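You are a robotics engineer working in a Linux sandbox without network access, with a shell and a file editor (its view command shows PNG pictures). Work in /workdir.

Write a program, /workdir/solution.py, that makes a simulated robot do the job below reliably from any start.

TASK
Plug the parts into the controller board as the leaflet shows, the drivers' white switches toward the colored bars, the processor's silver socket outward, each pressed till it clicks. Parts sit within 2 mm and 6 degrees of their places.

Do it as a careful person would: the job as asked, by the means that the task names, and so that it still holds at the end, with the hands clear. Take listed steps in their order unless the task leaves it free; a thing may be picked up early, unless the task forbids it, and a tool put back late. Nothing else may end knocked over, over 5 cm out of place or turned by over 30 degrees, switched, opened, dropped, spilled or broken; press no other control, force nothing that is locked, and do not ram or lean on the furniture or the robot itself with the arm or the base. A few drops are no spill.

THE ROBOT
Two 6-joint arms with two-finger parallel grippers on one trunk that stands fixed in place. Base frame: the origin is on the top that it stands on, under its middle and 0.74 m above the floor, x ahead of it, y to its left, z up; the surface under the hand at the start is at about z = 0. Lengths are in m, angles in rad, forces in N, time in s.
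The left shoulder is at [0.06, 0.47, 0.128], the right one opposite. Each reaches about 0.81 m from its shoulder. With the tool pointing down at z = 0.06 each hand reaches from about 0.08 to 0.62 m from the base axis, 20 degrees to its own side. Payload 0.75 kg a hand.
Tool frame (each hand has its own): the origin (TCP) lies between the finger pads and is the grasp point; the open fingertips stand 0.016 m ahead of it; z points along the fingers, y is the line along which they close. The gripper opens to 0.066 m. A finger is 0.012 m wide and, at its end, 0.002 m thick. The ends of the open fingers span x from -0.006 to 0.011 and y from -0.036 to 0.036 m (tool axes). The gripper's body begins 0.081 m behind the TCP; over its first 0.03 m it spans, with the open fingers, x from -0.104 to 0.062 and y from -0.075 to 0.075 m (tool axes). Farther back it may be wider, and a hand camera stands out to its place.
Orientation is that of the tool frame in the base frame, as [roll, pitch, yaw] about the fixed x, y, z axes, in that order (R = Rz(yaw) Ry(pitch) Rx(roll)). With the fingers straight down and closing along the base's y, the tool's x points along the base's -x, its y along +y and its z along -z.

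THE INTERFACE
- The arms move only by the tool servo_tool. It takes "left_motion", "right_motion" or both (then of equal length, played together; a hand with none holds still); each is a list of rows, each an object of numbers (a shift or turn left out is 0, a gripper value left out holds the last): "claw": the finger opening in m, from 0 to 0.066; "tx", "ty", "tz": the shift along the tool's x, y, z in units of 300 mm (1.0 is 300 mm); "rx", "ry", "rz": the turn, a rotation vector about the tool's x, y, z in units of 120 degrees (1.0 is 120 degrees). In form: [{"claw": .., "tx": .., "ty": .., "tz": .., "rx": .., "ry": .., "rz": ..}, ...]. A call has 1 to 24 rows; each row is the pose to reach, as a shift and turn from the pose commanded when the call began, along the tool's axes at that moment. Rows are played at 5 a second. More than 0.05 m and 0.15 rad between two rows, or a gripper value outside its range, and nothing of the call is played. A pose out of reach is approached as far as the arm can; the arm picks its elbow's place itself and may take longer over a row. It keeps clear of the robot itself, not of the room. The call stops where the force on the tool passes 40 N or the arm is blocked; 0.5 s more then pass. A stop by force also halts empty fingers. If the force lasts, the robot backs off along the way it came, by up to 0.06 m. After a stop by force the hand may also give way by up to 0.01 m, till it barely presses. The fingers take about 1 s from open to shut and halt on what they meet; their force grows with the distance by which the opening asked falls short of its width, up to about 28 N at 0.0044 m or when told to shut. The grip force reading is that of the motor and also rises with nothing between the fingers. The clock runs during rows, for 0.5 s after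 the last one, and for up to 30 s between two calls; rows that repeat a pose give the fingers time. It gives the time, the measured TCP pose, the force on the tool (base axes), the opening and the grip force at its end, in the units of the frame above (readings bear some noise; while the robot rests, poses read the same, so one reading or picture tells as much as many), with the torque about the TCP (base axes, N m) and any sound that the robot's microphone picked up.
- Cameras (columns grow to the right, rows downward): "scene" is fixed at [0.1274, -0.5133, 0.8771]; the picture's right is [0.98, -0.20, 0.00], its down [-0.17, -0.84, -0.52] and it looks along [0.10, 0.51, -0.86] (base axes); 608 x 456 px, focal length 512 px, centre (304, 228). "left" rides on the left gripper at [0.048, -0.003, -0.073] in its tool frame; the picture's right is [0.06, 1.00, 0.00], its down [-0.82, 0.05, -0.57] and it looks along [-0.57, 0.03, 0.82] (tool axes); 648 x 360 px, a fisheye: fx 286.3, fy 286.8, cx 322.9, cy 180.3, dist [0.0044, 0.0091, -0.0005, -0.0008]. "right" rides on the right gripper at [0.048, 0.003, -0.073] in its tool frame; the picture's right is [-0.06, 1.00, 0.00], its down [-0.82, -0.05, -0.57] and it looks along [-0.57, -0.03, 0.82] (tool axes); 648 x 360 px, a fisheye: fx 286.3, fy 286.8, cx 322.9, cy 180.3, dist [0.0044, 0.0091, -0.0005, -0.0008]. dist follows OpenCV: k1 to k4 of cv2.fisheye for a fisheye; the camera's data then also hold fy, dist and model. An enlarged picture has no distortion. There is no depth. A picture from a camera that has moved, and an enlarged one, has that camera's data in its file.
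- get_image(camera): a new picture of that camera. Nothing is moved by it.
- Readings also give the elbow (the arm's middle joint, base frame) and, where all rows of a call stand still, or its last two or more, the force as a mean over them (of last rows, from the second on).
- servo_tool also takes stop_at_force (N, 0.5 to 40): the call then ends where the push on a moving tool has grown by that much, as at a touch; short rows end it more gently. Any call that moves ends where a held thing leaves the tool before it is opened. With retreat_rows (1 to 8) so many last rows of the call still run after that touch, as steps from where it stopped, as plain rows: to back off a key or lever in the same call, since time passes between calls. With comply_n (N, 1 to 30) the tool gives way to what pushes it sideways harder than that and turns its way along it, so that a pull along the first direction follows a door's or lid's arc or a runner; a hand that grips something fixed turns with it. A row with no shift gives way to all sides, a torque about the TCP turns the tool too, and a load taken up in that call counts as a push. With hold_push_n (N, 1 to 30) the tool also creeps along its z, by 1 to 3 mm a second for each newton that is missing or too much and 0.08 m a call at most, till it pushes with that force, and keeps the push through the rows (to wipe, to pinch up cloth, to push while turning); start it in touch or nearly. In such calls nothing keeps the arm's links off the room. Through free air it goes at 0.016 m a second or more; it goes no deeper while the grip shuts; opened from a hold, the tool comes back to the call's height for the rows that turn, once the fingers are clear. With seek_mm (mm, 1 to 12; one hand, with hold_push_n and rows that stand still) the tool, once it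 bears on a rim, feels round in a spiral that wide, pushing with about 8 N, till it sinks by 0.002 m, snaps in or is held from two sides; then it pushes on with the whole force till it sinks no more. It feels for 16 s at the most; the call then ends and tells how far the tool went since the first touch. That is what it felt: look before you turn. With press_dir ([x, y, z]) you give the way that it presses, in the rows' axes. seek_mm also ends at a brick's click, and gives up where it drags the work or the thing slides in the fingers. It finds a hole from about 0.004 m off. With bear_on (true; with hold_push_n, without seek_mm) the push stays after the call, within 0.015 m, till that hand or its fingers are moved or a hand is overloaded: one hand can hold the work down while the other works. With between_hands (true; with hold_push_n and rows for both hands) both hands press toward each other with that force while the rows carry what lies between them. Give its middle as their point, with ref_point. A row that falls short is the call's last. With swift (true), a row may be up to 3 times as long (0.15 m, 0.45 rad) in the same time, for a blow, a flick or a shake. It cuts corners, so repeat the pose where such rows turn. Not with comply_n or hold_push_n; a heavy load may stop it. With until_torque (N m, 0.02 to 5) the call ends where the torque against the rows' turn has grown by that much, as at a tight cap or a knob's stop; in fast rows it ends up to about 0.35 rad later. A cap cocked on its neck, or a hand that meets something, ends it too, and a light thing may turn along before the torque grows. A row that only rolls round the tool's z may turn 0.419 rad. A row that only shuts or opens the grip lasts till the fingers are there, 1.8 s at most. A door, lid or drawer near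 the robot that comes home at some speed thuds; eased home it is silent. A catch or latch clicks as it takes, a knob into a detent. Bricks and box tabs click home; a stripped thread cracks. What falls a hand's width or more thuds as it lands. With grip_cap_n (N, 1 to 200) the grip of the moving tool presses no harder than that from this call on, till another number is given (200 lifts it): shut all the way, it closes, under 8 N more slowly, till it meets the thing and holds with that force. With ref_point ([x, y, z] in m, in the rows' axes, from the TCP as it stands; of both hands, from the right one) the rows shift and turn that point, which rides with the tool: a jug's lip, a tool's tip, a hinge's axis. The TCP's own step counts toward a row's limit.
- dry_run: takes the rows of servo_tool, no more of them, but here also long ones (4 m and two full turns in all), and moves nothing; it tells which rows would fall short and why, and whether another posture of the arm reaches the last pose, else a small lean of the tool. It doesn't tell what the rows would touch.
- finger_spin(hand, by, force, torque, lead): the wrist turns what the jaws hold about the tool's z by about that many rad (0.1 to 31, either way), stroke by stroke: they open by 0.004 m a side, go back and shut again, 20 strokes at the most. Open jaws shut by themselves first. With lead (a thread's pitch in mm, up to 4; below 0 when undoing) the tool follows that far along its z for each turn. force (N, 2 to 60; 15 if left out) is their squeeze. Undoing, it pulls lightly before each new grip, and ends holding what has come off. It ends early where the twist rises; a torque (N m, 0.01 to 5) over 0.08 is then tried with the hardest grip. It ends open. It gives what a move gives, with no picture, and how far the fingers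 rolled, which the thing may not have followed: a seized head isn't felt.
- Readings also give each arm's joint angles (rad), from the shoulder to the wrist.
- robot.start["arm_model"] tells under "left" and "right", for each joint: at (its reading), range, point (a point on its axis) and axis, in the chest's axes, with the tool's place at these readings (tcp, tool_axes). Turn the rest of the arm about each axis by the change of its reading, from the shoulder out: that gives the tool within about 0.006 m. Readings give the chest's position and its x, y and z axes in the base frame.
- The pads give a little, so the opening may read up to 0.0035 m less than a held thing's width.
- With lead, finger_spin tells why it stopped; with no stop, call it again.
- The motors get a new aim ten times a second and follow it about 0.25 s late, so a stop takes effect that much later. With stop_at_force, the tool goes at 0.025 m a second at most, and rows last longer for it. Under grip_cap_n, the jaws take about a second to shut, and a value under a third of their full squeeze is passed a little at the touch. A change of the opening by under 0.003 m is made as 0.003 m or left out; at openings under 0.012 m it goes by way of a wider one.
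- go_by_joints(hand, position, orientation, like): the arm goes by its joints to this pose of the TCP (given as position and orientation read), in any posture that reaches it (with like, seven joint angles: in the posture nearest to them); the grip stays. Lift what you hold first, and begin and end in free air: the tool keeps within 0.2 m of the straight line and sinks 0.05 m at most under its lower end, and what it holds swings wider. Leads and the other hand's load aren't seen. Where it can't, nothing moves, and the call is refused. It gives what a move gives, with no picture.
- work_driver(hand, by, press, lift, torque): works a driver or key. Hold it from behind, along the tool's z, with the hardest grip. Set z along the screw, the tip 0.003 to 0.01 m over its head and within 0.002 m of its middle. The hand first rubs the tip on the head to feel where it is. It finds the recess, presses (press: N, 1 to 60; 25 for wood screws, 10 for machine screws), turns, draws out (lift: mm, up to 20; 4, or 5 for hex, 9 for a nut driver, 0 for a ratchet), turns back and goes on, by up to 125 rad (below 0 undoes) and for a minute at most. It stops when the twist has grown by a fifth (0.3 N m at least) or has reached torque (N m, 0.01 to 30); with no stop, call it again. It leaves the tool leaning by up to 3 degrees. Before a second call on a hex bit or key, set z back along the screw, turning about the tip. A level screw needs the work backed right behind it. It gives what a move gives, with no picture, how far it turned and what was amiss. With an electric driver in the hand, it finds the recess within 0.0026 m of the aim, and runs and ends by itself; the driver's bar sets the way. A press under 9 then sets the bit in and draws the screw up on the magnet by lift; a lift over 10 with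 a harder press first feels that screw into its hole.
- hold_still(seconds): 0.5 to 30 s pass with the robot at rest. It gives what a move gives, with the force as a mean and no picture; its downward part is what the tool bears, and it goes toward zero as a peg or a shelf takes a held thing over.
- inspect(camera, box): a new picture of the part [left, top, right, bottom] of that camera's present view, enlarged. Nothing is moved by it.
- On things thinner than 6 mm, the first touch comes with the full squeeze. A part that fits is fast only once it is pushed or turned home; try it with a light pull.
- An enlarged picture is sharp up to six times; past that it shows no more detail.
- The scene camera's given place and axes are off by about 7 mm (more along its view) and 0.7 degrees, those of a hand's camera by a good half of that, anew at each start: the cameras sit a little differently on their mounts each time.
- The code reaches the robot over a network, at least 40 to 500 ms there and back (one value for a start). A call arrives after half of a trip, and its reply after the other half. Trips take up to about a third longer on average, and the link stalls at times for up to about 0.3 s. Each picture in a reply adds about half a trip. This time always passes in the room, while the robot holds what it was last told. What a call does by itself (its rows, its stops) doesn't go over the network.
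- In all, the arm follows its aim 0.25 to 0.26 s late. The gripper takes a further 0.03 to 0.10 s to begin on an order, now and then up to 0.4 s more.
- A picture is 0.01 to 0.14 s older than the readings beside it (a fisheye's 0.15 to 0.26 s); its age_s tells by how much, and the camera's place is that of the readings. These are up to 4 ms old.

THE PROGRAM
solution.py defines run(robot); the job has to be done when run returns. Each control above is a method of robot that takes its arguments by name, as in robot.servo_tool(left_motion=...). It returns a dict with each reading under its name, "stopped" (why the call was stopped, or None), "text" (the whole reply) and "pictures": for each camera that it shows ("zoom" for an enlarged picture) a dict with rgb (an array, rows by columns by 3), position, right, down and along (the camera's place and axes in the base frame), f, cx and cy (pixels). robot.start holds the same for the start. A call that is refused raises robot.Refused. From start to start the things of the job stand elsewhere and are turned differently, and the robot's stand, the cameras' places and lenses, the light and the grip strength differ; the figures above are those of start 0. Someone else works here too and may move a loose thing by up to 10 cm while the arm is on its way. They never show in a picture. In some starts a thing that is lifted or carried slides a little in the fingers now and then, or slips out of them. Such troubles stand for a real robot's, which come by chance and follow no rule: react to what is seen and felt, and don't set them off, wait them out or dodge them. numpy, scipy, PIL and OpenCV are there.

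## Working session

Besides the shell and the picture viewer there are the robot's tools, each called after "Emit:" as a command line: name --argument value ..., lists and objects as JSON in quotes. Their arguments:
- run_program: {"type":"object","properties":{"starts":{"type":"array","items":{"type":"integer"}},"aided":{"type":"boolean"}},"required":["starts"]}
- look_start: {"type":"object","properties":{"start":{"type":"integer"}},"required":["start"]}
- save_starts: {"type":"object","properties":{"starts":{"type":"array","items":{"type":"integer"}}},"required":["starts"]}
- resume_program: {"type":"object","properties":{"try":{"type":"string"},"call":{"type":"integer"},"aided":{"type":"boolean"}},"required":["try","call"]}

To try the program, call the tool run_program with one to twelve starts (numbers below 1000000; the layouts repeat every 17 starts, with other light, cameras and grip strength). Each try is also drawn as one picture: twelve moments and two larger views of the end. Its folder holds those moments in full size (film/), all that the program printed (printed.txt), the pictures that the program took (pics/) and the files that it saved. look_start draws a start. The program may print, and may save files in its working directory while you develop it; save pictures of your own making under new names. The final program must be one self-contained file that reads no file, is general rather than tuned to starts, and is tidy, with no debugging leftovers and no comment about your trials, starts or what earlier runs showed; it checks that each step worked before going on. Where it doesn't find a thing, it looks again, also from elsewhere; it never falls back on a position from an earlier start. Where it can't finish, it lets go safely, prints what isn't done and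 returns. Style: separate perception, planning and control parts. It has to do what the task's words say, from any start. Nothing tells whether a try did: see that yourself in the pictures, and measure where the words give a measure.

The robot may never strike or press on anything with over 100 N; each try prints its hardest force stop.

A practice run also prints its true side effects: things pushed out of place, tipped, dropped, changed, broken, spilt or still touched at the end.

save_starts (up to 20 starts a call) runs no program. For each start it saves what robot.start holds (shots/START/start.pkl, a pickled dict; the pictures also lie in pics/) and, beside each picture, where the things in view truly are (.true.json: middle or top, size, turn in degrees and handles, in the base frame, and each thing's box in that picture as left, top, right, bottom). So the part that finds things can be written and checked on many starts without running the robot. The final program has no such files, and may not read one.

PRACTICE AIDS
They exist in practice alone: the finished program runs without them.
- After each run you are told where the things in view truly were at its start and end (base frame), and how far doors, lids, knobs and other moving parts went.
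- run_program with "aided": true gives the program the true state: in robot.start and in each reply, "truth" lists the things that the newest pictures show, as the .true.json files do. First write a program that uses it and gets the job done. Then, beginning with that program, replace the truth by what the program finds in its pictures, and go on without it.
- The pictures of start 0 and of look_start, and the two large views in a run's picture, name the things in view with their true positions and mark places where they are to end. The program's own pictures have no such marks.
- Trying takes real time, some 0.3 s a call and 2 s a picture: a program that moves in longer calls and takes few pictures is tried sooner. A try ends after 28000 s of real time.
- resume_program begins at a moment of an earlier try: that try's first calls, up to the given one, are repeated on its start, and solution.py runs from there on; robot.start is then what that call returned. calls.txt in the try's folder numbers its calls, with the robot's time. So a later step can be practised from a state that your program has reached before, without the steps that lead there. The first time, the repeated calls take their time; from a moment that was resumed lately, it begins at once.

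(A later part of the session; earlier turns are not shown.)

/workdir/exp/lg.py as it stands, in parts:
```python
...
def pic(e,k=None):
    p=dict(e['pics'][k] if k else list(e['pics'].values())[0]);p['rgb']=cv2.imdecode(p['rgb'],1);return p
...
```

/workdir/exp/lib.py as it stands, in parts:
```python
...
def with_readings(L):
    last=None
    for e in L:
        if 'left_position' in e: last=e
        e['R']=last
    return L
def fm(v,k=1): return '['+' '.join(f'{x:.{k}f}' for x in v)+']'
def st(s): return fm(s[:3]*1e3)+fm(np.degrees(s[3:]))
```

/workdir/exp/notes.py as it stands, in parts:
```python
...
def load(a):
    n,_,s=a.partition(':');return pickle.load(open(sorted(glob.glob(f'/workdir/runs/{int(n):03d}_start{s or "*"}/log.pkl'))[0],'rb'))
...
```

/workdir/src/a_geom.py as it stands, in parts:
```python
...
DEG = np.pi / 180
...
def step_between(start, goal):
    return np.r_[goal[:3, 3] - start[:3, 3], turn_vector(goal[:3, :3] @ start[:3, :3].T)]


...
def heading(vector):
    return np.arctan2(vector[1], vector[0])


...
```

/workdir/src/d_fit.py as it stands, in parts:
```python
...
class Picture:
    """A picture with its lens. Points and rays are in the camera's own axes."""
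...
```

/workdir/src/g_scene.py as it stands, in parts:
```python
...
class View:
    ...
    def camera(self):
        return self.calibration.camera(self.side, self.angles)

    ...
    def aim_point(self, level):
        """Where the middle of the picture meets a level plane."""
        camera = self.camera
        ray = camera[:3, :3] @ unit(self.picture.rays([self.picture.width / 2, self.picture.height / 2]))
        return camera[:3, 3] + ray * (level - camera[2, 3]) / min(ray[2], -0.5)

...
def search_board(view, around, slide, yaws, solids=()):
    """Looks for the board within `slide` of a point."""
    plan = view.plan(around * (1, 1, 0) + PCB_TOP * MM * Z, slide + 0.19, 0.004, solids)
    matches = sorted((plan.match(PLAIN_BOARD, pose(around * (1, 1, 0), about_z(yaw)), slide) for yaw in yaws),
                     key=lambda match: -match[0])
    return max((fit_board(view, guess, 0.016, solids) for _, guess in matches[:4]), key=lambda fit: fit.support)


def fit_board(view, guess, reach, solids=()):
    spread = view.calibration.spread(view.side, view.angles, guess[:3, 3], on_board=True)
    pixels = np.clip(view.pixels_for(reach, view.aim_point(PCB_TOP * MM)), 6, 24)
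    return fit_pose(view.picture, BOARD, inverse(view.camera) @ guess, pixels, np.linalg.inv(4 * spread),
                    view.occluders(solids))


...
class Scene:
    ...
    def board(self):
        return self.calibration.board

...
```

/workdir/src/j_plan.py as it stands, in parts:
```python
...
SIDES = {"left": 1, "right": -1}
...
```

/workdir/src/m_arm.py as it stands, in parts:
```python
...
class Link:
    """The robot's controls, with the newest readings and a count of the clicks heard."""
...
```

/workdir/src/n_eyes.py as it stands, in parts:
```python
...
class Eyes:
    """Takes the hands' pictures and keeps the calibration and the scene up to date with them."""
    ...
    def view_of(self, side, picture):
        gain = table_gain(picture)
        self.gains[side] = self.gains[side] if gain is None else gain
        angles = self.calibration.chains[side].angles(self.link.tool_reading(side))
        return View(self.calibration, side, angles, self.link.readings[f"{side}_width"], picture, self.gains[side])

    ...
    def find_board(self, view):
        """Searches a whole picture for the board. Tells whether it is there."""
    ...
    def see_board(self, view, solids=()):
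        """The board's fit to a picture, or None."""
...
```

```bash
cd /workdir && cat src/d_fit.py src/e_match.py exp/lib.py exp/lg.py exp/notes.py
```

```text
# ======================================================================================
# Perception: pictures and fitting a model to their edges
# ======================================================================================

class Picture:
    """A picture with its lens. Points and rays are in the camera's own axes."""

    def __init__(self, data):
        self.rgb = np.asarray(data["rgb"])
        self.height, self.width = self.rgb.shape[:2]
        self.focal = np.array([data["f"], data.get("fy", data["f"])], float)
        self.centre = np.array([data["cx"], data["cy"]], float) - 0.5
        self.fisheye = np.asarray(data["dist"], float) if data.get("model") == "fisheye" else None
        self.stated_pose = pose(data["position"], Rotation.from_matrix(
            np.c_[data["right"], data["down"], data["along"]]).as_matrix())
        self.smooth = cv2.GaussianBlur(self.rgb.astype(np.float32), (0, 0), 0.8)

    def _bend(self, angle):
        return angle * (1 + sum(k * angle ** (2 * n + 2) for n, k in enumerate(self.fisheye)))

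    def project(self, points):
        points = np.asarray(points, float)
        if self.fisheye is None:
            return self.centre + self.focal * points[..., :2] / np.maximum(points[..., 2:], 1e-6)
        side = np.maximum(np.linalg.norm(points[..., :2], axis=-1, keepdims=True), 1e-9)
        return self.centre + self.focal * points[..., :2] * self._bend(np.arctan2(side, points[..., 2:])) / side

    def rays(self, pixels):
        flat = (np.asarray(pixels, float) - self.centre) / self.focal
        if self.fisheye is None:
            return np.concatenate([flat, np.ones_like(flat[..., :1])], axis=-1)
        bent = np.maximum(np.linalg.norm(flat, axis=-1, keepdims=True), 1e-9)
        angle = bent
        for _ in range(4):
            angle = angle - (self._bend(angle) - bent)
        return np.concatenate([flat / bent * np.sin(angle), np.cos(angle)], axis=-1)

    def shows(self, pixels, border=0):
        inside = np.all((pixels >= border) & (pixels <= np.array([self.width, self.height]) - 1 - border), axis=-1)
        if self.fisheye is not None:
            inside &= np.linalg.norm(pixels - self.centre, axis=-1) < 0.48 * self.width - border
        return inside

    def sample(self, pixels):
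        pixels = pixels.astype(np.float32)
        return cv2.remap(self.smooth, pixels[..., 0], pixels[..., 1], cv2.INTER_LINEAR, borderMode=cv2.BORDER_REPLICATE)


def hidden_by(occluders, points):
    """Which of these points (camera axes) lie behind one of the (shape, pose in the camera) pairs."""
    hidden = np.zeros(len(points), bool)
    for shape, placed in occluders:
        hidden |= shape.cast(inverse(placed)[:3, 3], points @ placed[:3, :3])[0] < 1
    return hidden


class Edges:
    """The model's visible edge samples at one pose, each with the picture's edges found across it."""

    CANDIDATES = 4

    def __init__(self, picture, shape, placed, search, occluders=(), backdrop=None):
        self.picture = picture
        eye = inverse(placed)[:3, 3]
        points = shape.outline_points(eye)
        seen = apply(placed, points)
        index = np.flatnonzero((seen[:, 2] > 0.01) & picture.shows(picture.project(seen), 4))
        index = index[shape.cast(eye, shape.points[index] - eye)[0] > 1 - 0.15 * MM / np.linalg.norm(seen[index], axis=1)]
        index = index[~hidden_by(occluders, seen[index])]
        expected, real = self._contrast(shape, index, eye, backdrop)
        self.index, self.expected = index[real], expected[real]
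        self.points = points[self.index]
        self.printed = ~shape.solid[shape.owner[self.index]]
        self.pixels = picture.project(seen[self.index])
        ahead = picture.project(apply(placed, self.points + 0.1 * MM * shape.tangent[self.index]))
        along = unit(ahead - self.pixels)
        self.normals = np.c_[along[:, 1], -along[:, 0]]
        self.offsets, self.strength = self._search(along, search)

    def _contrast(self, shape, index, eye, backdrop):
        """The change of colour expected across each sample (zero: any), and whether it is an edge at all."""
        rays = shape.points[index] - eye
        aside = unit(np.cross(shape.tangent[index], rays)) * 0.2 * MM
        sides = [shape.cast(eye, rays + sign * aside, prints=True) for sign in (-1, 1)]
        (reach_a, box_a, face_a), (reach_b, box_b, face_b) = sides
        palette = np.vstack([shape.colour, backdrop if backdrop is not None else np.full(3, np.nan)])
        change = np.nan_to_num(np.log(palette[box_b] + 20) - np.log(palette[box_a] + 20))
        size = np.linalg.norm(change, axis=1)
        jump = np.abs(np.minimum(reach_a, 9) - np.minimum(reach_b, 9)) * np.linalg.norm(rays, axis=1) > 2 * MM
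        real = (size > 0) | ((box_a < 0) != (box_b < 0)) | ((box_a >= 0) & ((face_a != face_b) | jump))
        flush = (face_a == face_b) & ~jump
        return unit(change) * ((size > 1.2) | (flush & (size > 0.4)))[:, None], real

    def _search(self, along, search):
        if not len(along):
            return np.zeros((2, 0, self.CANDIDATES))
        steps = np.arange(-search - 2, search + 3, dtype=float)
        line = self.pixels[:, None] + steps[:, None] * self.normals[:, None]
        profile = sum(self.picture.sample(line + k * along[:, None]) for k in (-1.2, 0, 1.2)) / 3
        slope = (profile[:, 2:] - profile[:, :-2]) / np.sqrt(profile.mean(axis=(1, 2)) + 15)[:, None, None]
        response = np.where(self.expected.any(axis=1)[:, None], np.einsum("nsc,nc->ns", slope, self.expected),
                            np.linalg.norm(slope, axis=2))
        before, peak, after = response[:, :-2], response[:, 1:-1], response[:, 2:]
        is_peak = (peak > before) & (peak >= after) & (peak > 0) & self.picture.shows(line[:, 2:-2])
        offsets = steps[2:-2] + np.clip((after - before) / np.maximum(2 * (2 * peak - before - after), 1e-6), -0.5, 0.5)
        strength = is_peak * peak ** 3 / (np.abs(peak) ** 3 + 1.0)
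        best = np.argsort(-strength * np.exp(-0.3 * (offsets / search) ** 2), axis=1)[:, :self.CANDIDATES]
        return np.take_along_axis(offsets, best, 1), np.take_along_axis(strength, best, 1)

    def moved(self, seen):
        """How far the samples have gone across their edges, if they now lie at these camera points."""
        return np.sum((self.picture.project(seen) - self.pixels) * self.normals, axis=-1)

    def pull(self, moved, sigma):
        """For each sample: how far off the picture's edge lies, and the trust in that."""
        miss = self.offsets - moved[:, None]
        weight = self.strength * np.exp(-0.5 * (miss / sigma) ** 2)
        total = weight.sum(axis=1)
        return (weight * miss).sum(axis=1) / (total + 1e-9), total / (total + 0.25)


@dataclass
class Fit:
    pose: np.ndarray          # the model's frame in the camera's axes
    support: float            # the share of its visible edges that the picture bears out
    count: int
    information: np.ndarray   # about the model's origin, in the camera's axes


def fit_pose(picture, shape, guess, reach, prior=None, occluders=(), backdrop=None):
    """Moves a model from a guess that is right within about `reach` pixels onto the picture's edges."""
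    prior = stiffness(0.03, 0.3) if prior is None else prior
    placed, support, count, information = guess, 0.0, 0, np.zeros((6, 6))
    sigma = max(reach / 2, 1.5)
    while True:
        edges = Edges(picture, shape, placed, int(np.ceil(2.5 * sigma)) + 1, occluders, backdrop)
        count = len(edges.points)
        if count < 20:
            return Fit(placed, 0.0, count, information)
        base = apply(placed, edges.points)
        slopes = np.stack([edges.moved(apply(nudged(placed, step), edges.points)) - edges.moved(base)
                           for step in np.eye(6) * 1e-5], axis=1) / 1e-5
        last = sigma <= 1.5
        for width in np.geomspace(sigma, 0.8 if last else sigma / 2.2, 10):
            miss, trust = edges.pull(edges.moved(apply(placed, edges.points)), width)
            information = (slopes.T * trust) @ slopes / (2 * width) ** 2
            push = (slopes.T * trust) @ miss / (2 * width) ** 2 + prior @ step_between(placed, guess)
            placed = nudged(placed, np.linalg.solve(information + prior, push))
        if last:
            miss = edges.offsets - edges.moved(apply(placed, edges.points))[:, None]
            support = float(np.mean(np.max(edges.strength * np.exp(-0.5 * (miss / 1.2) ** 2), axis=1)))
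            return Fit(placed, support, count, information)
        sigma = max(sigma / 2.2, 1.5)


# ======================================================================================
# Perception: finding a model by its colours
# ======================================================================================

SHADES = {"table": (0.33, 1.35), "black": (0.1, 3.2), "white": (0.55, 1.3), "steel": (0.4, 1.6), "plate": (0.45, 1.4),
          "pcb": (0.35, 1.5), "brass": (0.4, 1.3)}
GLOSSY_SHADES, MOST_GLOSS = (0.25, 1.4), 140


def table_gain(picture):
    """Channel gains that give the table its model colour, or None where too little of it shows."""
    rgb = picture.smooth[::4, ::4].reshape(-1, 3) + 1
    red, green, blue = rgb.T
    table = (blue > 70) & (blue > 1.13 * red) & (blue > 1.02 * green) & (green > 1.04 * red) & (red > 0.3 * blue)
    if table.mean() < 0.04:
        return None
    tint = np.median(rgb[table] / green[table, None], axis=0)
    return np.array(COLOURS["table"]) / (tint * np.percentile(green[table], 70))


def colour_cost(rgb, name):
    """How badly each pixel suits a material in any shade and gloss that it can take: 0 to 1."""
    colour = np.array(COLOURS[name], np.float32)
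    noise = 9 + 0.13 * rgb.max(axis=-1)
    if name not in SHADES:
        tint = colour - colour.mean()
        gloss = rgb.mean(axis=-1) - np.clip(rgb @ tint / (tint @ tint), *GLOSSY_SHADES) * colour.mean()
        rgb = rgb - np.clip(gloss, 0, MOST_GLOSS)[..., None]
    shade = np.clip(rgb @ colour / (colour @ colour), *SHADES.get(name, GLOSSY_SHADES))
    miss = np.sum((rgb - shade[..., None] * colour) ** 2, axis=-1) / noise ** 2
    return (miss / (1 + miss)).astype(np.float32)


class PlanView:
    """A picture laid out on a level plane, as seen from above."""

    def __init__(self, picture, camera, gain, middle, half_size, cell, occluders=()):
        self.eye, self.cell = camera[:3, 3], cell
        steps = np.arange(-int(half_size / cell), int(half_size / cell) + 1) * cell
        self.grid = np.asarray(middle, float) + steps[None, :, None] * X + steps[:, None, None] * Y
        seen = apply(inverse(camera), self.grid)
        pixels = picture.project(seen)
        self.valid = picture.shows(pixels, 1) & (seen[..., 2] > 0.01)
        self.valid[self.valid] = ~hidden_by(occluders, seen[self.valid])
        self.rgb = picture.sample(pixels) * np.asarray(gain, np.float32)
        self.table_cost = colour_cost(self.rgb, "table")
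        self._merits = {}

    def merit(self, name):
        """Per cell, how much better this material explains it than the table does."""
        if name not in self._merits:
            self._merits[name] = (self.table_cost - colour_cost(self.rgb, name)) * self.valid
        return self._merits[name]

    def _cell_of(self, points):
        level = self.grid[0, 0, 2]
        flat = self.eye + (points - self.eye) * (level - self.eye[2]) / np.minimum(points[:, 2:] - self.eye[2], -0.005)
        return (flat - self.grid[0, 0])[:, :2] / self.cell

    def match(self, shape, placed, slide):
        """Slides the model by up to `slide` from a pose. Gives the area that it explains at best, and the pose."""
        cells, reach = self._cell_of(apply(placed, shape.corners)), int(slide / self.cell)
        size = len(self.grid)
        low = np.clip(np.floor(cells.min(axis=0)).astype(int), reach, size - reach - 2)
        high = np.clip(np.ceil(cells.max(axis=0)).astype(int) + 1, low + 1, size - reach)
        window = self.grid[low[1]:high[1], low[0]:high[0]]
        rays = (window.reshape(-1, 3) - self.eye) @ placed[:3, :3]
        which = shape.cast(apply(inverse(placed), self.eye), rays, prints=True)[1].reshape(window.shape[:2])
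        names = np.array([b[2] for b in shape.boxes] + [""])[which]
        score = np.zeros((2 * reach + 1,) * 2, np.float32)
        for name in set(names.ravel()) - {""}:
            region = self.merit(name)[low[1] - reach:high[1] + reach, low[0] - reach:high[0] + reach]
            score += cv2.matchTemplate(region, (names == name).astype(np.float32), cv2.TM_CCORR)
        down, across = np.unravel_index(score.argmax(), score.shape)
        return score.max() * self.cell ** 2, shifted(placed, np.array([across - reach, down - reach, 0]) * self.cell)
import glob as _g
exec(''.join(open(f).read() for f in sorted(_g.glob('/workdir/src/*.py'))))
from lg import *
np.set_printoptions(precision=4,suppress=True,linewidth=200)
def overlay(picture,shape,placed,occluders=(),up=1,im=None,backdrop=None):
    e=Edges(picture,shape,placed,3,occluders,backdrop)
    if im is None: im=cv2.resize(picture.rgb,None,fx=up,fy=up,interpolation=cv2.INTER_CUBIC)
    s=np.max(e.strength*np.exp(-0.5*(e.offsets/1.2)**2),axis=1) if len(e.pixels) else []
    for u,k in zip(e.pixels,s): cv2.circle(im,tuple(int(v) for v in np.round(((u+0.5)*up-0.5)*16)),14,(255,255,0) if k>0.3 else (255,0,255),-1,cv2.LINE_AA,4)
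    return im
def rpose(e,h): return pose(e[h+'_position'],Rotation.from_euler('xyz',e[h+'_orientation']).as_matrix())
def with_readings(L):
    last=None
    for e in L:
        if 'left_position' in e: last=e
        e['R']=last
    return L
def fm(v,k=1): return '['+' '.join(f'{x:.{k}f}' for x in v)+']'
def st(s): return fm(s[:3]*1e3)+fm(np.degrees(s[3:]))
import pickle,cv2,numpy as np,glob
def load(n):
    L=pickle.load(open(glob.glob(f'/workdir/runs/{n:03d}_*/log.pkl')[0],'rb'));return L
def pic(e,k=None):
    p=dict(e['pics'][k] if k else list(e['pics'].values())[0]);p['rgb']=cv2.imdecode(p['rgb'],1);return p
def show(ims,cols,scale=1,out='/workdir/tmp/a.png'):
    h=max(i.shape[0] for i in ims); w=max(i.shape[1] for i in ims);rows=(len(ims)+cols-1)//cols
    M=np.zeros((rows*h,cols*w,3),np.uint8)
    for k,i in enumerate(ims): M[k//cols*h:k//cols*h+i.shape[0],k%cols*w:k%cols*w+i.shape[1]]=i
    if scale!=1: M=cv2.resize(M,None,fx=scale,fy=scale,interpolation=cv2.INTER_AREA if scale<1 else cv2.INTER_CUBIC)
    cv2.imwrite(out,M[:,:,::-1])
def scatter(x,y,title='',size=300,line=False):
    im=np.full((size,size,3),255,np.uint8);x=np.asarray(x,float);y=np.asarray(y,float)
    lo=np.array([x.min(),y.min()]);hi=np.array([x.max(),y.max()])+1e-9
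    f=lambda a,b:(int(20+(a-lo[0])/(hi[0]-lo[0])*(size-30)),int(size-20-(b-lo[1])/(hi[1]-lo[1])*(size-45)))
    cv2.line(im,f(0,lo[1]),f(0,hi[1]),(200,200,200));cv2.line(im,f(lo[0],0),f(hi[0],0),(200,200,200))
    for k,(a,b) in enumerate(zip(x,y)):
        cv2.circle(im,f(a,b),2,(200,0,0),-1)
        if line and k: cv2.line(im,f(x[k-1],y[k-1]),f(a,b),(0,0,200))
    cv2.putText(im,f'{title} y {lo[1]:.2f}..{hi[1]:.2f}',(4,14),0,0.45,(0,0,0));cv2.putText(im,f'x {lo[0]:.1f}..{hi[0]:.1f}',(4,size-4),0,0.45,(0,0,0));return im
import sys,pickle,glob,numpy as np
def load(a):
    n,_,s=a.partition(':');return pickle.load(open(sorted(glob.glob(f'/workdir/runs/{int(n):03d}_start{s or "*"}/log.pkl'))[0],'rb'))
def fm(v,k=1): return '['+' '.join(f'{x:.{k}f}' for x in v)+']'
def show(k,v):
    if isinstance(v,np.ndarray):
        if k in('d','b'): return fm(v[:3]*1e3)+fm(np.degrees(v[3:]))
        return fm(v,0)
    return f'{v:.3g}' if isinstance(v,float) else str(v)
if __name__=='__main__':
    L=load(sys.argv[1]);kinds=sys.argv[2].split(',') if len(sys.argv)>2 and sys.argv[2] else None
    lo,hi=map(int,sys.argv[3].split('-')) if len(sys.argv)>3 else (0,99999)
    for e in L:
        if not lo<=e['n']<=hi: continue
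        if e.get('stopped') or (e.get('heard') and not kinds): print(e['n'],'  <<',e.get('heard'),e.get('stopped'))
        for n in e.get('notes',[]):
            if not kinds or n['what'] in kinds: print(e['n'],n['what'],e['tag'] if n['what']=='MOVE' else '',' '.join((f'{k}=' if k!='d' else '')+show(k,v) for k,v in n.items() if k!='what'))
```

```bash
cd /workdir && cat > exp/d1.py <<'EOF'
from lib import *
import sys
L=with_readings(load(14))
class R:
    def __init__(s): s.start=dict(L[0]); s.start['pictures']={k:pic(L[0],k) for k in L[0]['pics']}
link=Link(R())
eyes=Eyes(link);cal=eyes.calibration
def rep(tag,view,fit):
    b=view.camera@fit.pose
    print(tag,view.side,'sup %.2f n %d'%(fit.support,fit.count),'board',fm(b[:3,3]*1e3),'yaw %.1f'%(np.degrees(heading(b[:3,0]))),'off',fm(np.degrees(cal.offsets[view.side])),'cal',fm(cal.board[:3,3]*1e3) if cal.board is not None else None)
for side in SIDES:
    print(side,'mount',st(step_between(cal.stated_mounts[side],cal.mounts[side])))
    v=eyes.view_of(side,eyes.lenses[side])
    fit=search_board(v,v.aim_point(0),0.2,np.arange(0,360,6)*DEG)
    print('aim',v.aim_point(0))
    rep('start',v,fit); print(eyes.find_board(v))
for e in L[:60]:
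    if e['call']=='inspect':
        link.readings=e['R'];side=e['kw']['camera']
        v=eyes.view_of(side,Picture(pic(e)))
        if cal.board is None: print('no board');eyes.find_board(v);continue
        for reach in (0.003,0.008,0.016):
            fit=fit_board(v,cal.board,reach);rep(f"{e['n']} r{reach}",v,fit)
        print(eyes.see_board(v) is not None)
EOF
cd exp && python d1.py
```

```text
left mount [0.3 -0.4 4.9][-0.0 0.1 0.0]
aim [0.5309 0.3591 0.    ]
start left sup 0.14 n 2567 board [689.3 556.4 0.0] yaw 15.3 off [0.0 0.0 0.0 0.0 0.0 0.0] cal None
False
right mount [-2.1 -1.1 6.1][0.0 0.1 0.0]
aim [ 0.4905 -0.0815  0.    ]
start right sup 0.71 n 3160 board [334.0 -8.4 -3.3] yaw -89.1 off [0.0 0.0 0.0 0.0 0.0 0.0] cal None
True
6 r0.003 left sup 0.29 n 561 board [348.0 12.1 6.6] yaw -86.7 off [0.0 0.0 0.0 0.0 0.0 0.0] cal [345.9 10.5 0.0]
6 r0.008 left sup 0.34 n 515 board [341.1 15.4 23.1] yaw -85.8 off [0.0 0.0 0.0 0.0 0.0 0.0] cal [345.9 10.5 0.0]
6 r0.016 left sup 0.27 n 575 board [330.8 17.1 17.8] yaw -95.0 off [0.0 0.0 0.0 0.0 0.0 0.0] cal [345.9 10.5 0.0]
False
8 r0.003 left sup 0.20 n 2004 board [342.3 12.2 5.5] yaw -88.9 off [0.0 0.0 0.0 0.0 0.0 0.0] cal [345.9 10.5 0.0]
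8 r0.008 left sup 0.23 n 1980 board [341.1 16.6 14.6] yaw -86.6 off [0.0 0.0 0.0 0.0 0.0 0.0] cal [345.9 10.5 0.0]
8 r0.016 left sup 0.24 n 1989 board [340.2 15.7 13.1] yaw -86.4 off [0.0 0.0 0.0 0.0 0.0 0.0] cal [345.9 10.5 0.0]
False
10 r0.003 left sup 0.00 n 0 board [345.9 10.5 -0.0] yaw -89.1 off [0.0 0.0 0.0 0.0 0.0 0.0] cal [345.9 10.5 0.0]
10 r0.008 left sup 0.00 n 0 board [345.9 10.5 -0.0] yaw -89.1 off [0.0 0.0 0.0 0.0 0.0 0.0] cal [345.9 10.5 0.0]
10 r0.016 left sup 0.00 n 0 board [345.9 10.5 -0.0] yaw -89.1 off [0.0 0.0 0.0 0.0 0.0 0.0] cal [345.9 10.5 0.0]
False
12 r0.003 left sup 0.00 n 0 board [345.9 10.5 -0.0] yaw -89.1 off [0.0 0.0 0.0 0.0 0.0 0.0] cal [345.9 10.5 0.0]
12 r0.008 left sup 0.00 n 0 board [345.9 10.5 -0.0] yaw -89.1 off [0.0 0.0 0.0 0.0 0.0 0.0] cal [345.9 10.5 0.0]
12 r0.016 left sup 0.00 n 0 board [345.9 10.5 -0.0] yaw -89.1 off [0.0 0.0 0.0 0.0 0.0 0.0] cal [345.9 10.5 0.0]
False
14 r0.003 left sup 0.24 n 398 board [348.4 11.4 3.5] yaw -87.2 off [0.0 0.0 0.0 0.0 0.0 0.0] cal [345.9 10.5 0.0]
14 r0.008 left sup 0.22 n 419 board [342.5 6.9 -6.6] yaw -89.5 off [0.0 0.0 0.0 0.0 0.0 0.0] cal [345.9 10.5 0.0]
14 r0.016 left sup 0.23 n 579 board [358.6 1.8 -22.8] yaw -88.3 off [0.0 0.0 0.0 0.0 0.0 0.0] cal [345.9 10.5 0.0]
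False
16 r0.003 left sup 0.21 n 3863 board [345.5 9.8 -0.8] yaw -88.9 off [0.0 0.0 0.0 0.0 0.0 0.0] cal [345.9 10.5 0.0]
16 r0.008 left sup 0.25 n 3885 board [341.7 11.3 -0.8] yaw -88.1 off [0.0 0.0 0.0 0.0 0.0 0.0] cal [345.9 10.5 0.0]
16 r0.016 left sup 0.30 n 3960 board [339.8 14.6 -0.5] yaw -86.9 off [0.0 0.0 0.0 0.0 0.0 0.0] cal [345.9 10.5 0.0]
False
18 r0.003 left sup 0.21 n 3779 board [345.6 10.3 -1.0] yaw -89.7 off [0.0 0.0 0.0 0.0 0.0 0.0] cal [345.9 10.5 0.0]
18 r0.008 left sup 0.27 n 3676 board [342.9 10.2 -3.5] yaw -89.6 off [0.0 0.0 0.0 0.0 0.0 0.0] cal [345.9 10.5 0.0]
18 r0.016 left sup 0.28 n 3688 board [341.1 10.5 -3.0] yaw -89.3 off [0.0 0.0 0.0 0.0 0.0 0.0] cal [345.9 10.5 0.0]
False
21 r0.003 left sup 0.18 n 2496 board [345.5 10.3 1.5] yaw -88.7 off [0.0 0.0 0.0 0.0 0.0 0.0] cal [345.9 10.5 0.0]
21 r0.008 left sup 0.21 n 2474 board [346.0 11.5 -2.8] yaw -86.6 off [0.0 0.0 0.0 0.0 0.0 0.0] cal [345.9 10.5 0.0]
21 r0.016 left sup 0.20 n 2503 board [345.8 12.0 -1.6] yaw -87.2 off [0.0 0.0 0.0 0.0 0.0 0.0] cal [345.9 10.5 0.0]
False
24 r0.003 right sup 0.68 n 456 board [344.1 11.6 -0.7] yaw -89.1 off [0.0 -0.0 -0.1 0.2 -3.0 -0.0] cal [345.9 10.5 0.0]
24 r0.008 right sup 0.67 n 456 board [344.0 11.6 -0.7] yaw -89.1 off [0.0 -0.0 -0.1 0.2 -3.0 -0.0] cal [345.9 10.5 0.0]
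24 r0.016 right sup 0.67 n 458 board [344.1 11.6 -0.8] yaw -89.1 off [0.0 -0.0 -0.1 0.2 -3.0 -0.0] cal [345.9 10.5 0.0]
True
26 r0.003 right sup 0.75 n 1554 board [346.8 13.1 3.3] yaw -89.6 off [0.0 -0.2 -0.4 0.3 -2.9 0.5] cal [346.2 11.3 0.0]
26 r0.008 right sup 0.75 n 1563 board [346.7 13.0 3.4] yaw -89.6 off [0.0 -0.2 -0.4 0.3 -2.9 0.5] cal [346.2 11.3 0.0]
26 r0.016 right sup 0.75 n 1564 board [346.7 13.0 3.4] yaw -89.6 off [0.0 -0.2 -0.4 0.3 -2.9 0.5] cal [346.2 11.3 0.0]
True
28 r0.003 right sup 0.00 n 0 board [343.5 11.1 -0.0] yaw -89.6 off [0.0 0.1 0.1 0.6 -2.9 0.5] cal [343.5 11.1 0.0]
28 r0.008 right sup 0.00 n 0 board [343.5 11.1 -0.0] yaw -89.6 off [0.0 0.1 0.1 0.6 -2.9 0.5] cal [343.5 11.1 0.0]
28 r0.016 right sup 0.00 n 0 board [343.5 11.1 -0.0] yaw -89.6 off [0.0 0.1 0.1 0.6 -2.9 0.5] cal [343.5 11.1 0.0]
False
30 r0.003 right sup 0.00 n 0 board [343.5 11.1 -0.0] yaw -89.6 off [0.0 0.1 0.1 0.6 -2.9 0.5] cal [343.5 11.1 0.0]
30 r0.008 right sup 0.00 n 0 board [343.5 11.1 -0.0] yaw -89.6 off [0.0 0.1 0.1 0.6 -2.9 0.5] cal [343.5 11.1 0.0]
30 r0.016 right sup 0.00 n 0 board [343.5 11.1 -0.0] yaw -89.6 off [0.0 0.1 0.1 0.6 -2.9 0.5] cal [343.5 11.1 0.0]
False
32 r0.003 right sup 0.77 n 197 board [342.8 10.3 0.3] yaw -89.5 off [0.0 0.1 0.1 0.6 -2.9 0.5] cal [343.5 11.1 0.0]
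32 r0.008 right sup 0.77 n 197 board [342.8 10.3 0.4] yaw -89.5 off [0.0 0.1 0.1 0.6 -2.9 0.5] cal [343.5 11.1 0.0]
32 r0.016 right sup 0.76 n 197 board [342.8 10.3 0.4] yaw -89.5 off [0.0 0.1 0.1 0.6 -2.9 0.5] cal [343.5 11.1 0.0]
False
34 r0.003 right sup 0.77 n 3698 board [344.2 11.1 0.6] yaw -89.7 off [0.0 0.1 0.1 0.6 -2.9 0.5] cal [343.5 11.1 0.0]
34 r0.008 right sup 0.77 n 3697 board [344.2 11.1 0.6] yaw -89.7 off [0.0 0.1 0.1 0.6 -2.9 0.5] cal [343.5 11.1 0.0]
34 r0.016 right sup 0.77 n 3695 board [344.2 11.1 0.6] yaw -89.7 off [0.0 0.1 0.1 0.6 -2.9 0.5] cal [343.5 11.1 0.0]
True
36 r0.003 right sup 0.79 n 3736 board [343.4 12.2 0.3] yaw -89.7 off [0.0 -0.0 0.0 0.7 -3.0 0.5] cal [343.6 11.9 0.0]
36 r0.008 right sup 0.79 n 3737 board [343.4 12.2 0.3] yaw -89.7 off [0.0 -0.0 0.0 0.7 -3.0 0.5] cal [343.6 11.9 0.0]
36 r0.016 right sup 0.79 n 3740 board [343.4 12.2 0.3] yaw -89.7 off [0.0 -0.0 0.0 0.7 -3.0 0.5] cal [343.6 11.9 0.0]
True
39 r0.003 right sup 0.83 n 1983 board [343.3 12.0 -0.0] yaw -89.6 off [0.0 -0.0 0.0 0.8 -3.0 0.5] cal [343.3 12.3 0.0]
39 r0.008 right sup 0.83 n 1983 board [343.3 12.0 -0.0] yaw -89.6 off [0.0 -0.0 0.0 0.8 -3.0 0.5] cal [343.3 12.3 0.0]
39 r0.016 right sup 0.83 n 1983 board [343.3 12.0 -0.0] yaw -89.6 off [0.0 -0.0 0.0 0.8 -3.0 0.5] cal [343.3 12.3 0.0]
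True
42 r0.003 right sup 0.70 n 179 board [340.7 10.6 1.1] yaw -88.8 off [0.0 -0.0 0.0 0.8 -3.0 0.5] cal [343.2 12.2 0.0]
42 r0.008 right sup 0.70 n 179 board [340.7 10.6 1.1] yaw -88.8 off [0.0 -0.0 0.0 0.8 -3.0 0.5] cal [343.2 12.2 0.0]
42 r0.016 right sup 0.70 n 179 board [340.7 10.6 1.1] yaw -88.8 off [0.0 -0.0 0.0 0.8 -3.0 0.5] cal [343.2 12.2 0.0]
False
50 r0.003 right sup 0.69 n 408 board [342.6 11.9 0.1] yaw -89.7 off [0.0 -0.0 0.0 0.8 -3.0 0.5] cal [343.2 12.2 0.0]
50 r0.008 right sup 0.70 n 407 board [342.6 11.9 0.1] yaw -89.6 off [0.0 -0.0 0.0 0.8 -3.0 0.5] cal [343.2 12.2 0.0]
50 r0.016 right sup 0.70 n 407 board [342.6 11.9 0.1] yaw -89.6 off [0.0 -0.0 0.0 0.8 -3.0 0.5] cal [343.2 12.2 0.0]
True
54 r0.003 right sup 0.66 n 387 board [342.9 11.9 -0.4] yaw -89.8 off [0.0 -0.0 -0.0 0.8 -3.0 0.5] cal [343.2 12.3 0.0]
54 r0.008 right sup 0.66 n 387 board [342.9 11.9 -0.4] yaw -89.8 off [0.0 -0.0 -0.0 0.8 -3.0 0.5] cal [343.2 12.3 0.0]
54 r0.016 right sup 0.66 n 387 board [342.9 11.9 -0.4] yaw -89.8 off [0.0 -0.0 -0.0 0.8 -3.0 0.5] cal [343.2 12.3 0.0]
True
```

```bash
cd /workdir && python exp/notes.py 14 MOVE,seated,MISHAP | cut -c1-150; python exp/notes.py 14 "" 0-200 | grep -v -e down -e '^[0-9]* h9' | cut -c1-140 | head -90
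```

```text
40 MOVE None kind=terminal block side=right at=[374 -183 11] w=13.9 tilt=0
69 seated  sup=0.834 click=True pecks=1 [-1.2 0.6 1.6][1.4 1.8 0.1]
69 MOVE MOTOR 6 kind=terminal block side=right at=[366 -229 11] w=13.9 tilt=0
99 seated  sup=0.833 click=True pecks=1 [-1.3 0.7 1.8][1.8 1.9 0.1]
99 MOVE MOTOR 5 kind=terminal block side=right at=[158 -205 11] w=13.9 tilt=0
131 seated  sup=0.83 click=True pecks=1 [-1.2 0.5 1.6][1.2 1.8 -0.1]
131 MOVE MOTOR 4 kind=terminal block side=right at=[535 -262 11] w=13.9 tilt=10
179 seated  sup=0.928 click=True pecks=4 [0.0 0.0 0.5][0.1 -0.1 -0.1]
179 MOVE MOTOR 3 kind=terminal block side=right at=[469 -82 11] w=13.9 tilt=20
215 seated  sup=0.89 click=False pecks=2 [0.3 -0.1 1.6][0.4 0.2 0.1]
215 MOVE MOTOR 2 kind=terminal block side=right at=[579 -254 11] w=21 tilt=0
236 MOVE MOTOR 1 kind=terminal block side=left at=[152 4 11] w=13.9 tilt=0
239 MOVE MOTOR 1 kind=terminal block side=left at=[143 10 11] w=13.9 tilt=0
364 seated  sup=0.217 click=False pecks=14 [0.0 0.0 0.0][0.0 0.0 0.0]
364 MOVE MOTOR 1 kind=blue driver side=left at=[454 291 14] w=18.1 tilt=0
367 MOVE J1 kind=blue driver side=left at=[469 297 14] w=18.1 tilt=0
376 MISHAP  text=the blue driver was not gripped
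379 MOVE J1 kind=blue driver side=left at=[470 295 14] w=18.1 tilt=0
381 MOVE J2 kind=blue driver side=left at=[512 356 14] w=18.1 tilt=0
383 MOVE J2 kind=blue driver side=left at=[541 359 14] w=18.1 tilt=0
413 seated  sup=0.366 click=False pecks=1 [0.0 0.0 0.0][0.0 0.0 0.0]
413 MOVE J2 kind=blue driver side=left at=[82 58 14] w=18.1 tilt=10
416 MOVE J3 kind=blue driver side=left at=[96 73 14] w=18.1 tilt=0
418 MOVE J3 kind=blue driver side=left at=[105 79 14] w=18.1 tilt=0
420 MOVE J3 kind=blue driver side=left at=[105 79 14] w=18.1 tilt=0
422 MOVE J3 kind=gold driver side=left at=[407 271 11] w=18.1 tilt=0
425 MOVE J4 kind=gold driver side=left at=[402 280 11] w=18.1 tilt=0
469 seated  sup=0.446 click=False pecks=3 [0.0 0.0 0.0][0.0 0.0 0.0]
469 MOVE J4 kind=processor side=left at=[150 281 12] w=15.9 tilt=0
471 MOVE the processor's socket kind=processor side=left at=[159 300 12] w=15.9 tilt=0
502 seated  sup=0.735 click=False pecks=1 [0.0 0.0 0.0][0.0 0.0 0.0]
503 MOVE 10 A kind=red fuse side=right at=[138 -38 2] w=18 tilt=50
644 seated  sup=0.819 click=True pecks=19 [-0.1 -0.2 0.5][0.1 -0.2 0.4]
646 MOVE 20 A kind=yellow fuse side=left at=[229 243 2] w=18 tilt=50
649 MOVE 20 A kind=yellow fuse side=left at=[228 226 2] w=18 tilt=40
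653 MOVE the relay's socket kind=relay side=right at=[276 -228 18] w=25.9 tilt=0
682 seated  sup=0.748 click=True pecks=1 [0.2 -0.1 0.5][-1.8 -0.0 -0.6]
40 survey  n=13
40 MOVE None kind=terminal block side=right at=[374 -183 11] w=13.9 tilt=0
42 pick  kind=terminal block sup=0.896 [-0.7 -0.8 -0.7][-0.4 -0.1 0.8]
46 atgrip  [-0.0 -0.3 0.1][-0.1 0.2 -0.2] bias=[0 9 2 0 -1 -0]
50 held  sup=0.789 [0.5 0.0 -0.6][-0.1 0.4 0.0] bsup=0.836 width=0.0127 b=[-0.5 -0.1 0.2][0.0 0.2 -0.0]
52 h6  [-1.3 0.1 7.4][0.2 0.2 0.3] f=[-5 -6 -0]
53 h4  [-0.7 0.5 4.5][0.3 0.1 -0.2] f=[-0 1 2]
54 held  sup=0.765 [0.0 0.1 -0.1][-0.1 -0.1 0.1] bsup=0.835 width=0.0127 b=[-0.3 -0.3 -0.3][-0.2 0.1 -0.1]
55 h2.6  [0.2 0.0 2.4][0.1 -0.2 0.3] f=[-6 -6 -1]
56 h1.8  [0.5 0.5 1.9][0.1 -0.1 0.1] f=[1 -0 2]
57 h1.2  [0.7 0.4 1.5][0.1 -0.2 0.1] f=[-1 -0 2]
58 h0.8  [-0.8 -0.3 0.7][-0.1 0.2 0.1] f=[1 2 2]
59 touch  [-0.1 -0.4 -2.5][-0.2 0.0 0.2] f=[0 0 3]
60 sink  [-0.2 -0.3 -5.5][-0.1 0.1 0.2] f=[2 0 5]
61 push4  [-0.2 -0.3 -5.5][-0.1 0.1 0.2] f=[-2 -1 4]
62 push8  [-0.1 -0.3 -5.6][-0.1 0.1 0.2] f=[1 1 9]
63 push12  [-0.0 -0.3 -5.6][-0.1 0.1 0.2] f=[2 2 14]
64 push16  [-0.0 -0.3 -5.7][-0.1 0.1 0.2] f=[4 5 16]
65   << snap None
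65 push20  [-0.3 0.2 -6.9][-0.0 0.1 0.2] f=[4 4 19]
66 relax  [-0.5 0.1 -7.0][-0.1 0.2 0.1] f=[1 1 -2]
69 seated  sup=0.834 click=True pecks=1 [-1.2 0.6 1.6][1.4 1.8 0.1]
69 MOVE MOTOR 6 kind=terminal block side=right at=[366 -229 11] w=13.9 tilt=0
72 pick  kind=terminal block sup=0.849 [-0.3 0.6 -0.8][-0.4 -0.2 0.1]
76 atgrip  [0.4 0.8 -0.1][0.1 -0.0 0.0] bias=[-0 6 -1 2 1 -2]
80 held  sup=0.769 [0.8 -0.0 -0.8][0.2 0.4 -0.1] bsup=0.84 width=0.0127 b=[-0.3 -0.1 0.4][0.1 0.2 -0.1]
82 h6  [-0.0 0.2 6.5][-0.1 -0.1 0.3] f=[1 2 3]
83 h4  [1.0 -1.0 3.6][-0.2 -0.2 -0.1] f=[2 1 -2]
84 held  sup=0.789 [0.1 0.1 -0.2][-0.3 -0.1 0.1] bsup=0.83 width=0.0127 b=[-0.1 0.0 -0.0][-0.0 0.1 -0.1]
85 h2.6  [-1.3 -0.4 3.6][-0.0 0.5 0.2] f=[-4 -4 2]
86 h1.8  [1.0 0.2 0.4][-0.1 -0.3 -0.1] f=[-7 -9 -0]
87 h1.2  [-0.4 0.3 -1.1][0.1 -0.0 -0.2] f=[10 10 -0]
88 h0.8  [-0.1 -0.2 -0.9][-0.0 -0.1 0.1] f=[2 4 -3]
89 touch  [0.1 0.1 -3.2][0.2 0.1 0.2] f=[3 5 2]
90 sink  [-0.9 0.4 -3.4][0.2 0.3 0.1] f=[-0 0 3]
91 push4  [0.0 -0.1 -4.4][0.1 0.1 0.2] f=[-1 -2 1]
92 push8  [0.2 -0.3 -5.9][0.1 -0.0 0.0] f=[7 8 9]
93 push12  [0.2 -0.4 -5.9][0.1 0.2 0.0] f=[7 7 13]
94 push16  [0.2 -0.4 -5.8][0.1 0.2 0.0] f=[-2 -1 13]
95   << snap None
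95 push20  [-0.1 0.2 -6.8][0.2 0.2 -0.0] f=[0 0 15]
96 relax  [-0.2 0.2 -7.0][0.2 0.2 -0.0] f=[6 6 -1]
99 seated  sup=0.833 click=True pecks=1 [-1.3 0.7 1.8][1.8 1.9 0.1]
99 MOVE MOTOR 5 kind=terminal block side=right at=[158 -205 11] w=13.9 tilt=0
103 pick  kind=terminal block sup=0.884 [-0.5 0.2 -0.3][-0.1 -0.4 -0.2]
107 atgrip  [0.2 0.5 -0.1][-0.0 -0.1 -0.2] bias=[-1 6 -0 2 -1 -1]
112 held  sup=0.784 [0.1 0.0 -0.5][0.1 0.3 0.3] bsup=0.826 width=0.0127 b=[-0.1 0.2 0.2][0.0 0.1 0.0]
114 h6  [-0.6 0.2 6.9][0.1 0.1 -0.1] f=[-2 -3 1]
115 h4  [-0.4 0.0 4.3][-0.0 0.0 -0.1] f=[1 2 3]
116 held  sup=0.779 [0.0 0.1 -0.1][-0.3 -0.1 -0.1] bsup=0.843 width=0.0127 b=[-0.3 -0.1 0.1][0.0 0.1 0.0]
117 h2.6  [0.8 -1.1 0.8][-0.3 -0.4 0.3] f=[-9 -10 1]
118 h1.8  [0.6 -0.5 -0.3][-0.3 -0.0 -0.3] f=[9 13 -1]
119 h1.2  [0.5 -0.1 0.7][-0.1 -0.2 -0.4] f=[1 -0 -3]
120 h0.8  [0.2 -0.4 1.0][-0.2 -0.1 0.1] f=[8 11 1]
121 touch  [-0.2 0.2 -1.5][0.1 0.2 0.1] f=[10 14 0]
122 sink  [-0.2 -0.2 -5.1][-0.0 0.0 0.2] f=[-8 -11 -0]
123 push4  [-0.1 0.0 -5.9][0.1 0.0 0.0] f=[7 9 6]
124 push8  [-0.1 0.1 -5.8][-0.0 0.2 -0.0] f=[-0 -1 8]
125 push12  [-0.1 0.1 -5.8][-0.0 0.2 -0.0] f=[-4 -6 9]
126 push16  [-0.0 0.1 -5.9][-0.0 0.2 -0.0] f=[-4 -5 12]
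127   << snap None
127 push20  [-0.3 0.0 -6.7][0.1 0.2 -0.0] f=[3 5 15]
128 relax  [-0.6 0.1 -6.9][0.1 0.2 0.0] f=[-3 -2 -4]
131 seated  sup=0.83 click=True pecks=1 [-1.2 0.5 1.6][1.2 1.8 -0.1]
131 MOVE MOTOR 4 kind=terminal block side=right at=[535 -262 11] w=13.9 tilt=10
133 pick  kind=terminal block sup=0.935 [-0.3 -0.6 -1.4][0.1 -0.4 -0.1]
137 atgrip  [0.1 -0.7 0.2][0.0 0.0 -0.2] bias=[2 6 4 1 -5 2]
140 held  sup=0.752 [0.6 0.1 -0.6][-0.2 0.7 0.4] bsup=0.825 width=0.0127 b=[-0.1 0.0 0.3][0.0 0.1 0.0]
142 h6  [1.0 -0.8 4.2][-0.2 -0.5 0.2] f=[-3 -2 1]
143 h4  [0.5 -0.9 -0.2][-0.3 -0.2 -0.0] f=[10 14 -1]
144 held  sup=0.73 [0.0 -0.2 -0.2][0.4 -0.2 0.1] bsup=0.827 width=0.0127 b=[-0.1 0.4 0.1][0.1 0.2 -0.0]
145 h2.6  [0.2 -0.6 0.7][-0.2 -0.1 -0.1] f=[8 11 -1]
146 h1.8  [0.7 -1.2 0.9][-0.3 -0.1 -0.1] f=[5 7 -2]
147 h1.2  [-0.2 0.2 1.4][0.3 -0.1 0.1] f=[-3 -5 0]
148 touch  [-1.6 -0.6 0.4][0.2 0.3 0.1] f=[1 3 3]
149 up  [-0.1 -1.9 6.2][-0.3 -0.2 0.2] f=[-8 -10 -1]
150 h4  [-0.9 -0.2 5.2][0.1 0.2 0.1] f=[4 6 -1]
151 h2.6  [0.4 -0.8 -1.1][-0.2 0.0 0.1] f=[-3 -2 -0]
152 h1.8  [0.3 -0.1 1.9][-0.1 -0.2 -0.3] f=[-7 -11 -2]
153 h1.2  [0.1 -0.4 3.9][0.0 -0.1 0.1] f=[-0 -2 -2]
154 h0.8  [0.1 0.7 1.0][0.3 -0.1 0.5] f=[-3 -2 0]
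155 touch  [-0.9 0.2 0.7][0.2 0.1 0.0] f=[-0 0 2]
156 up  [0.2 -1.0 5.4][-0.3 -0.2 0.2] f=[-2 -2 -3]
157 h4  [-0.2 0.2 4.2][-0.1 0.0 0.0] f=[6 7 -1]
158 h2.6  [-0.1 0.4 3.7][-0.0 0.0 -0.0] f=[11 15 0]
159 h1.8  [-0.4 0.4 3.9][0.1 0.2 -0.0] f=[8 10 -0]
160 h1.2  [0.5 -0.5 -2.0][0.1 -0.1 -0.0] f=[-2 -3 -0]
161 h0.8  [0.0 -0.5 3.6][-0.0 -0.1 -0.0] f=[-10 -14 -2]
162 touch  [-0.4 0.3 -1.1][0.1 0.2 -0.0] f=[4 6 5]
163 up  [0.6 0.0 4.5][0.0 0.0 0.4] f=[5 8 -2]
```

```bash
cd /workdir && ls -la --time-style=full-iso runs/014_start2 | head -12; ls -la --time-style=full-iso solution.py; tail -3 runs/014_start2/calls.txt | cut -c1-200
```

```text
total 47176
drwxr-xr-x  4 agent agent     4096 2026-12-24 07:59:17.370745161 +0000 .
drwxr-xr-x 20 agent agent     4096 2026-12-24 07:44:53.714713595 +0000 ..
-rw-r--r--  1 agent agent    15491 1970-01-01 00:00:00.000000000 +0000 calls.txt
drwxr-xr-x  2 agent agent     4096 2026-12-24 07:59:17.314745159 +0000 film
-rw-r--r--  1 agent agent  1488887 1970-01-01 00:00:00.000000000 +0000 film.png
-rw-r--r--  1 agent agent 46688105 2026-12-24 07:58:53.982744307 +0000 log.pkl
drwxr-xr-x  2 agent agent     4096 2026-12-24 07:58:50.693937835 +0000 pics
-rw-r--r--  1 agent agent      141 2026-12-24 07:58:53.927544252 +0000 printed.txt
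-rw-r--r--  1 agent agent    89666 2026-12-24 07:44:53.720584672 +0000 solution.py
-rw-r--r-- 1 agent agent 89666 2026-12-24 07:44:37.298712995 +0000 solution.py
682 1254.2 s inspect
683 1259.8 s servo_tool
684 1263.6 s servo_tool
```

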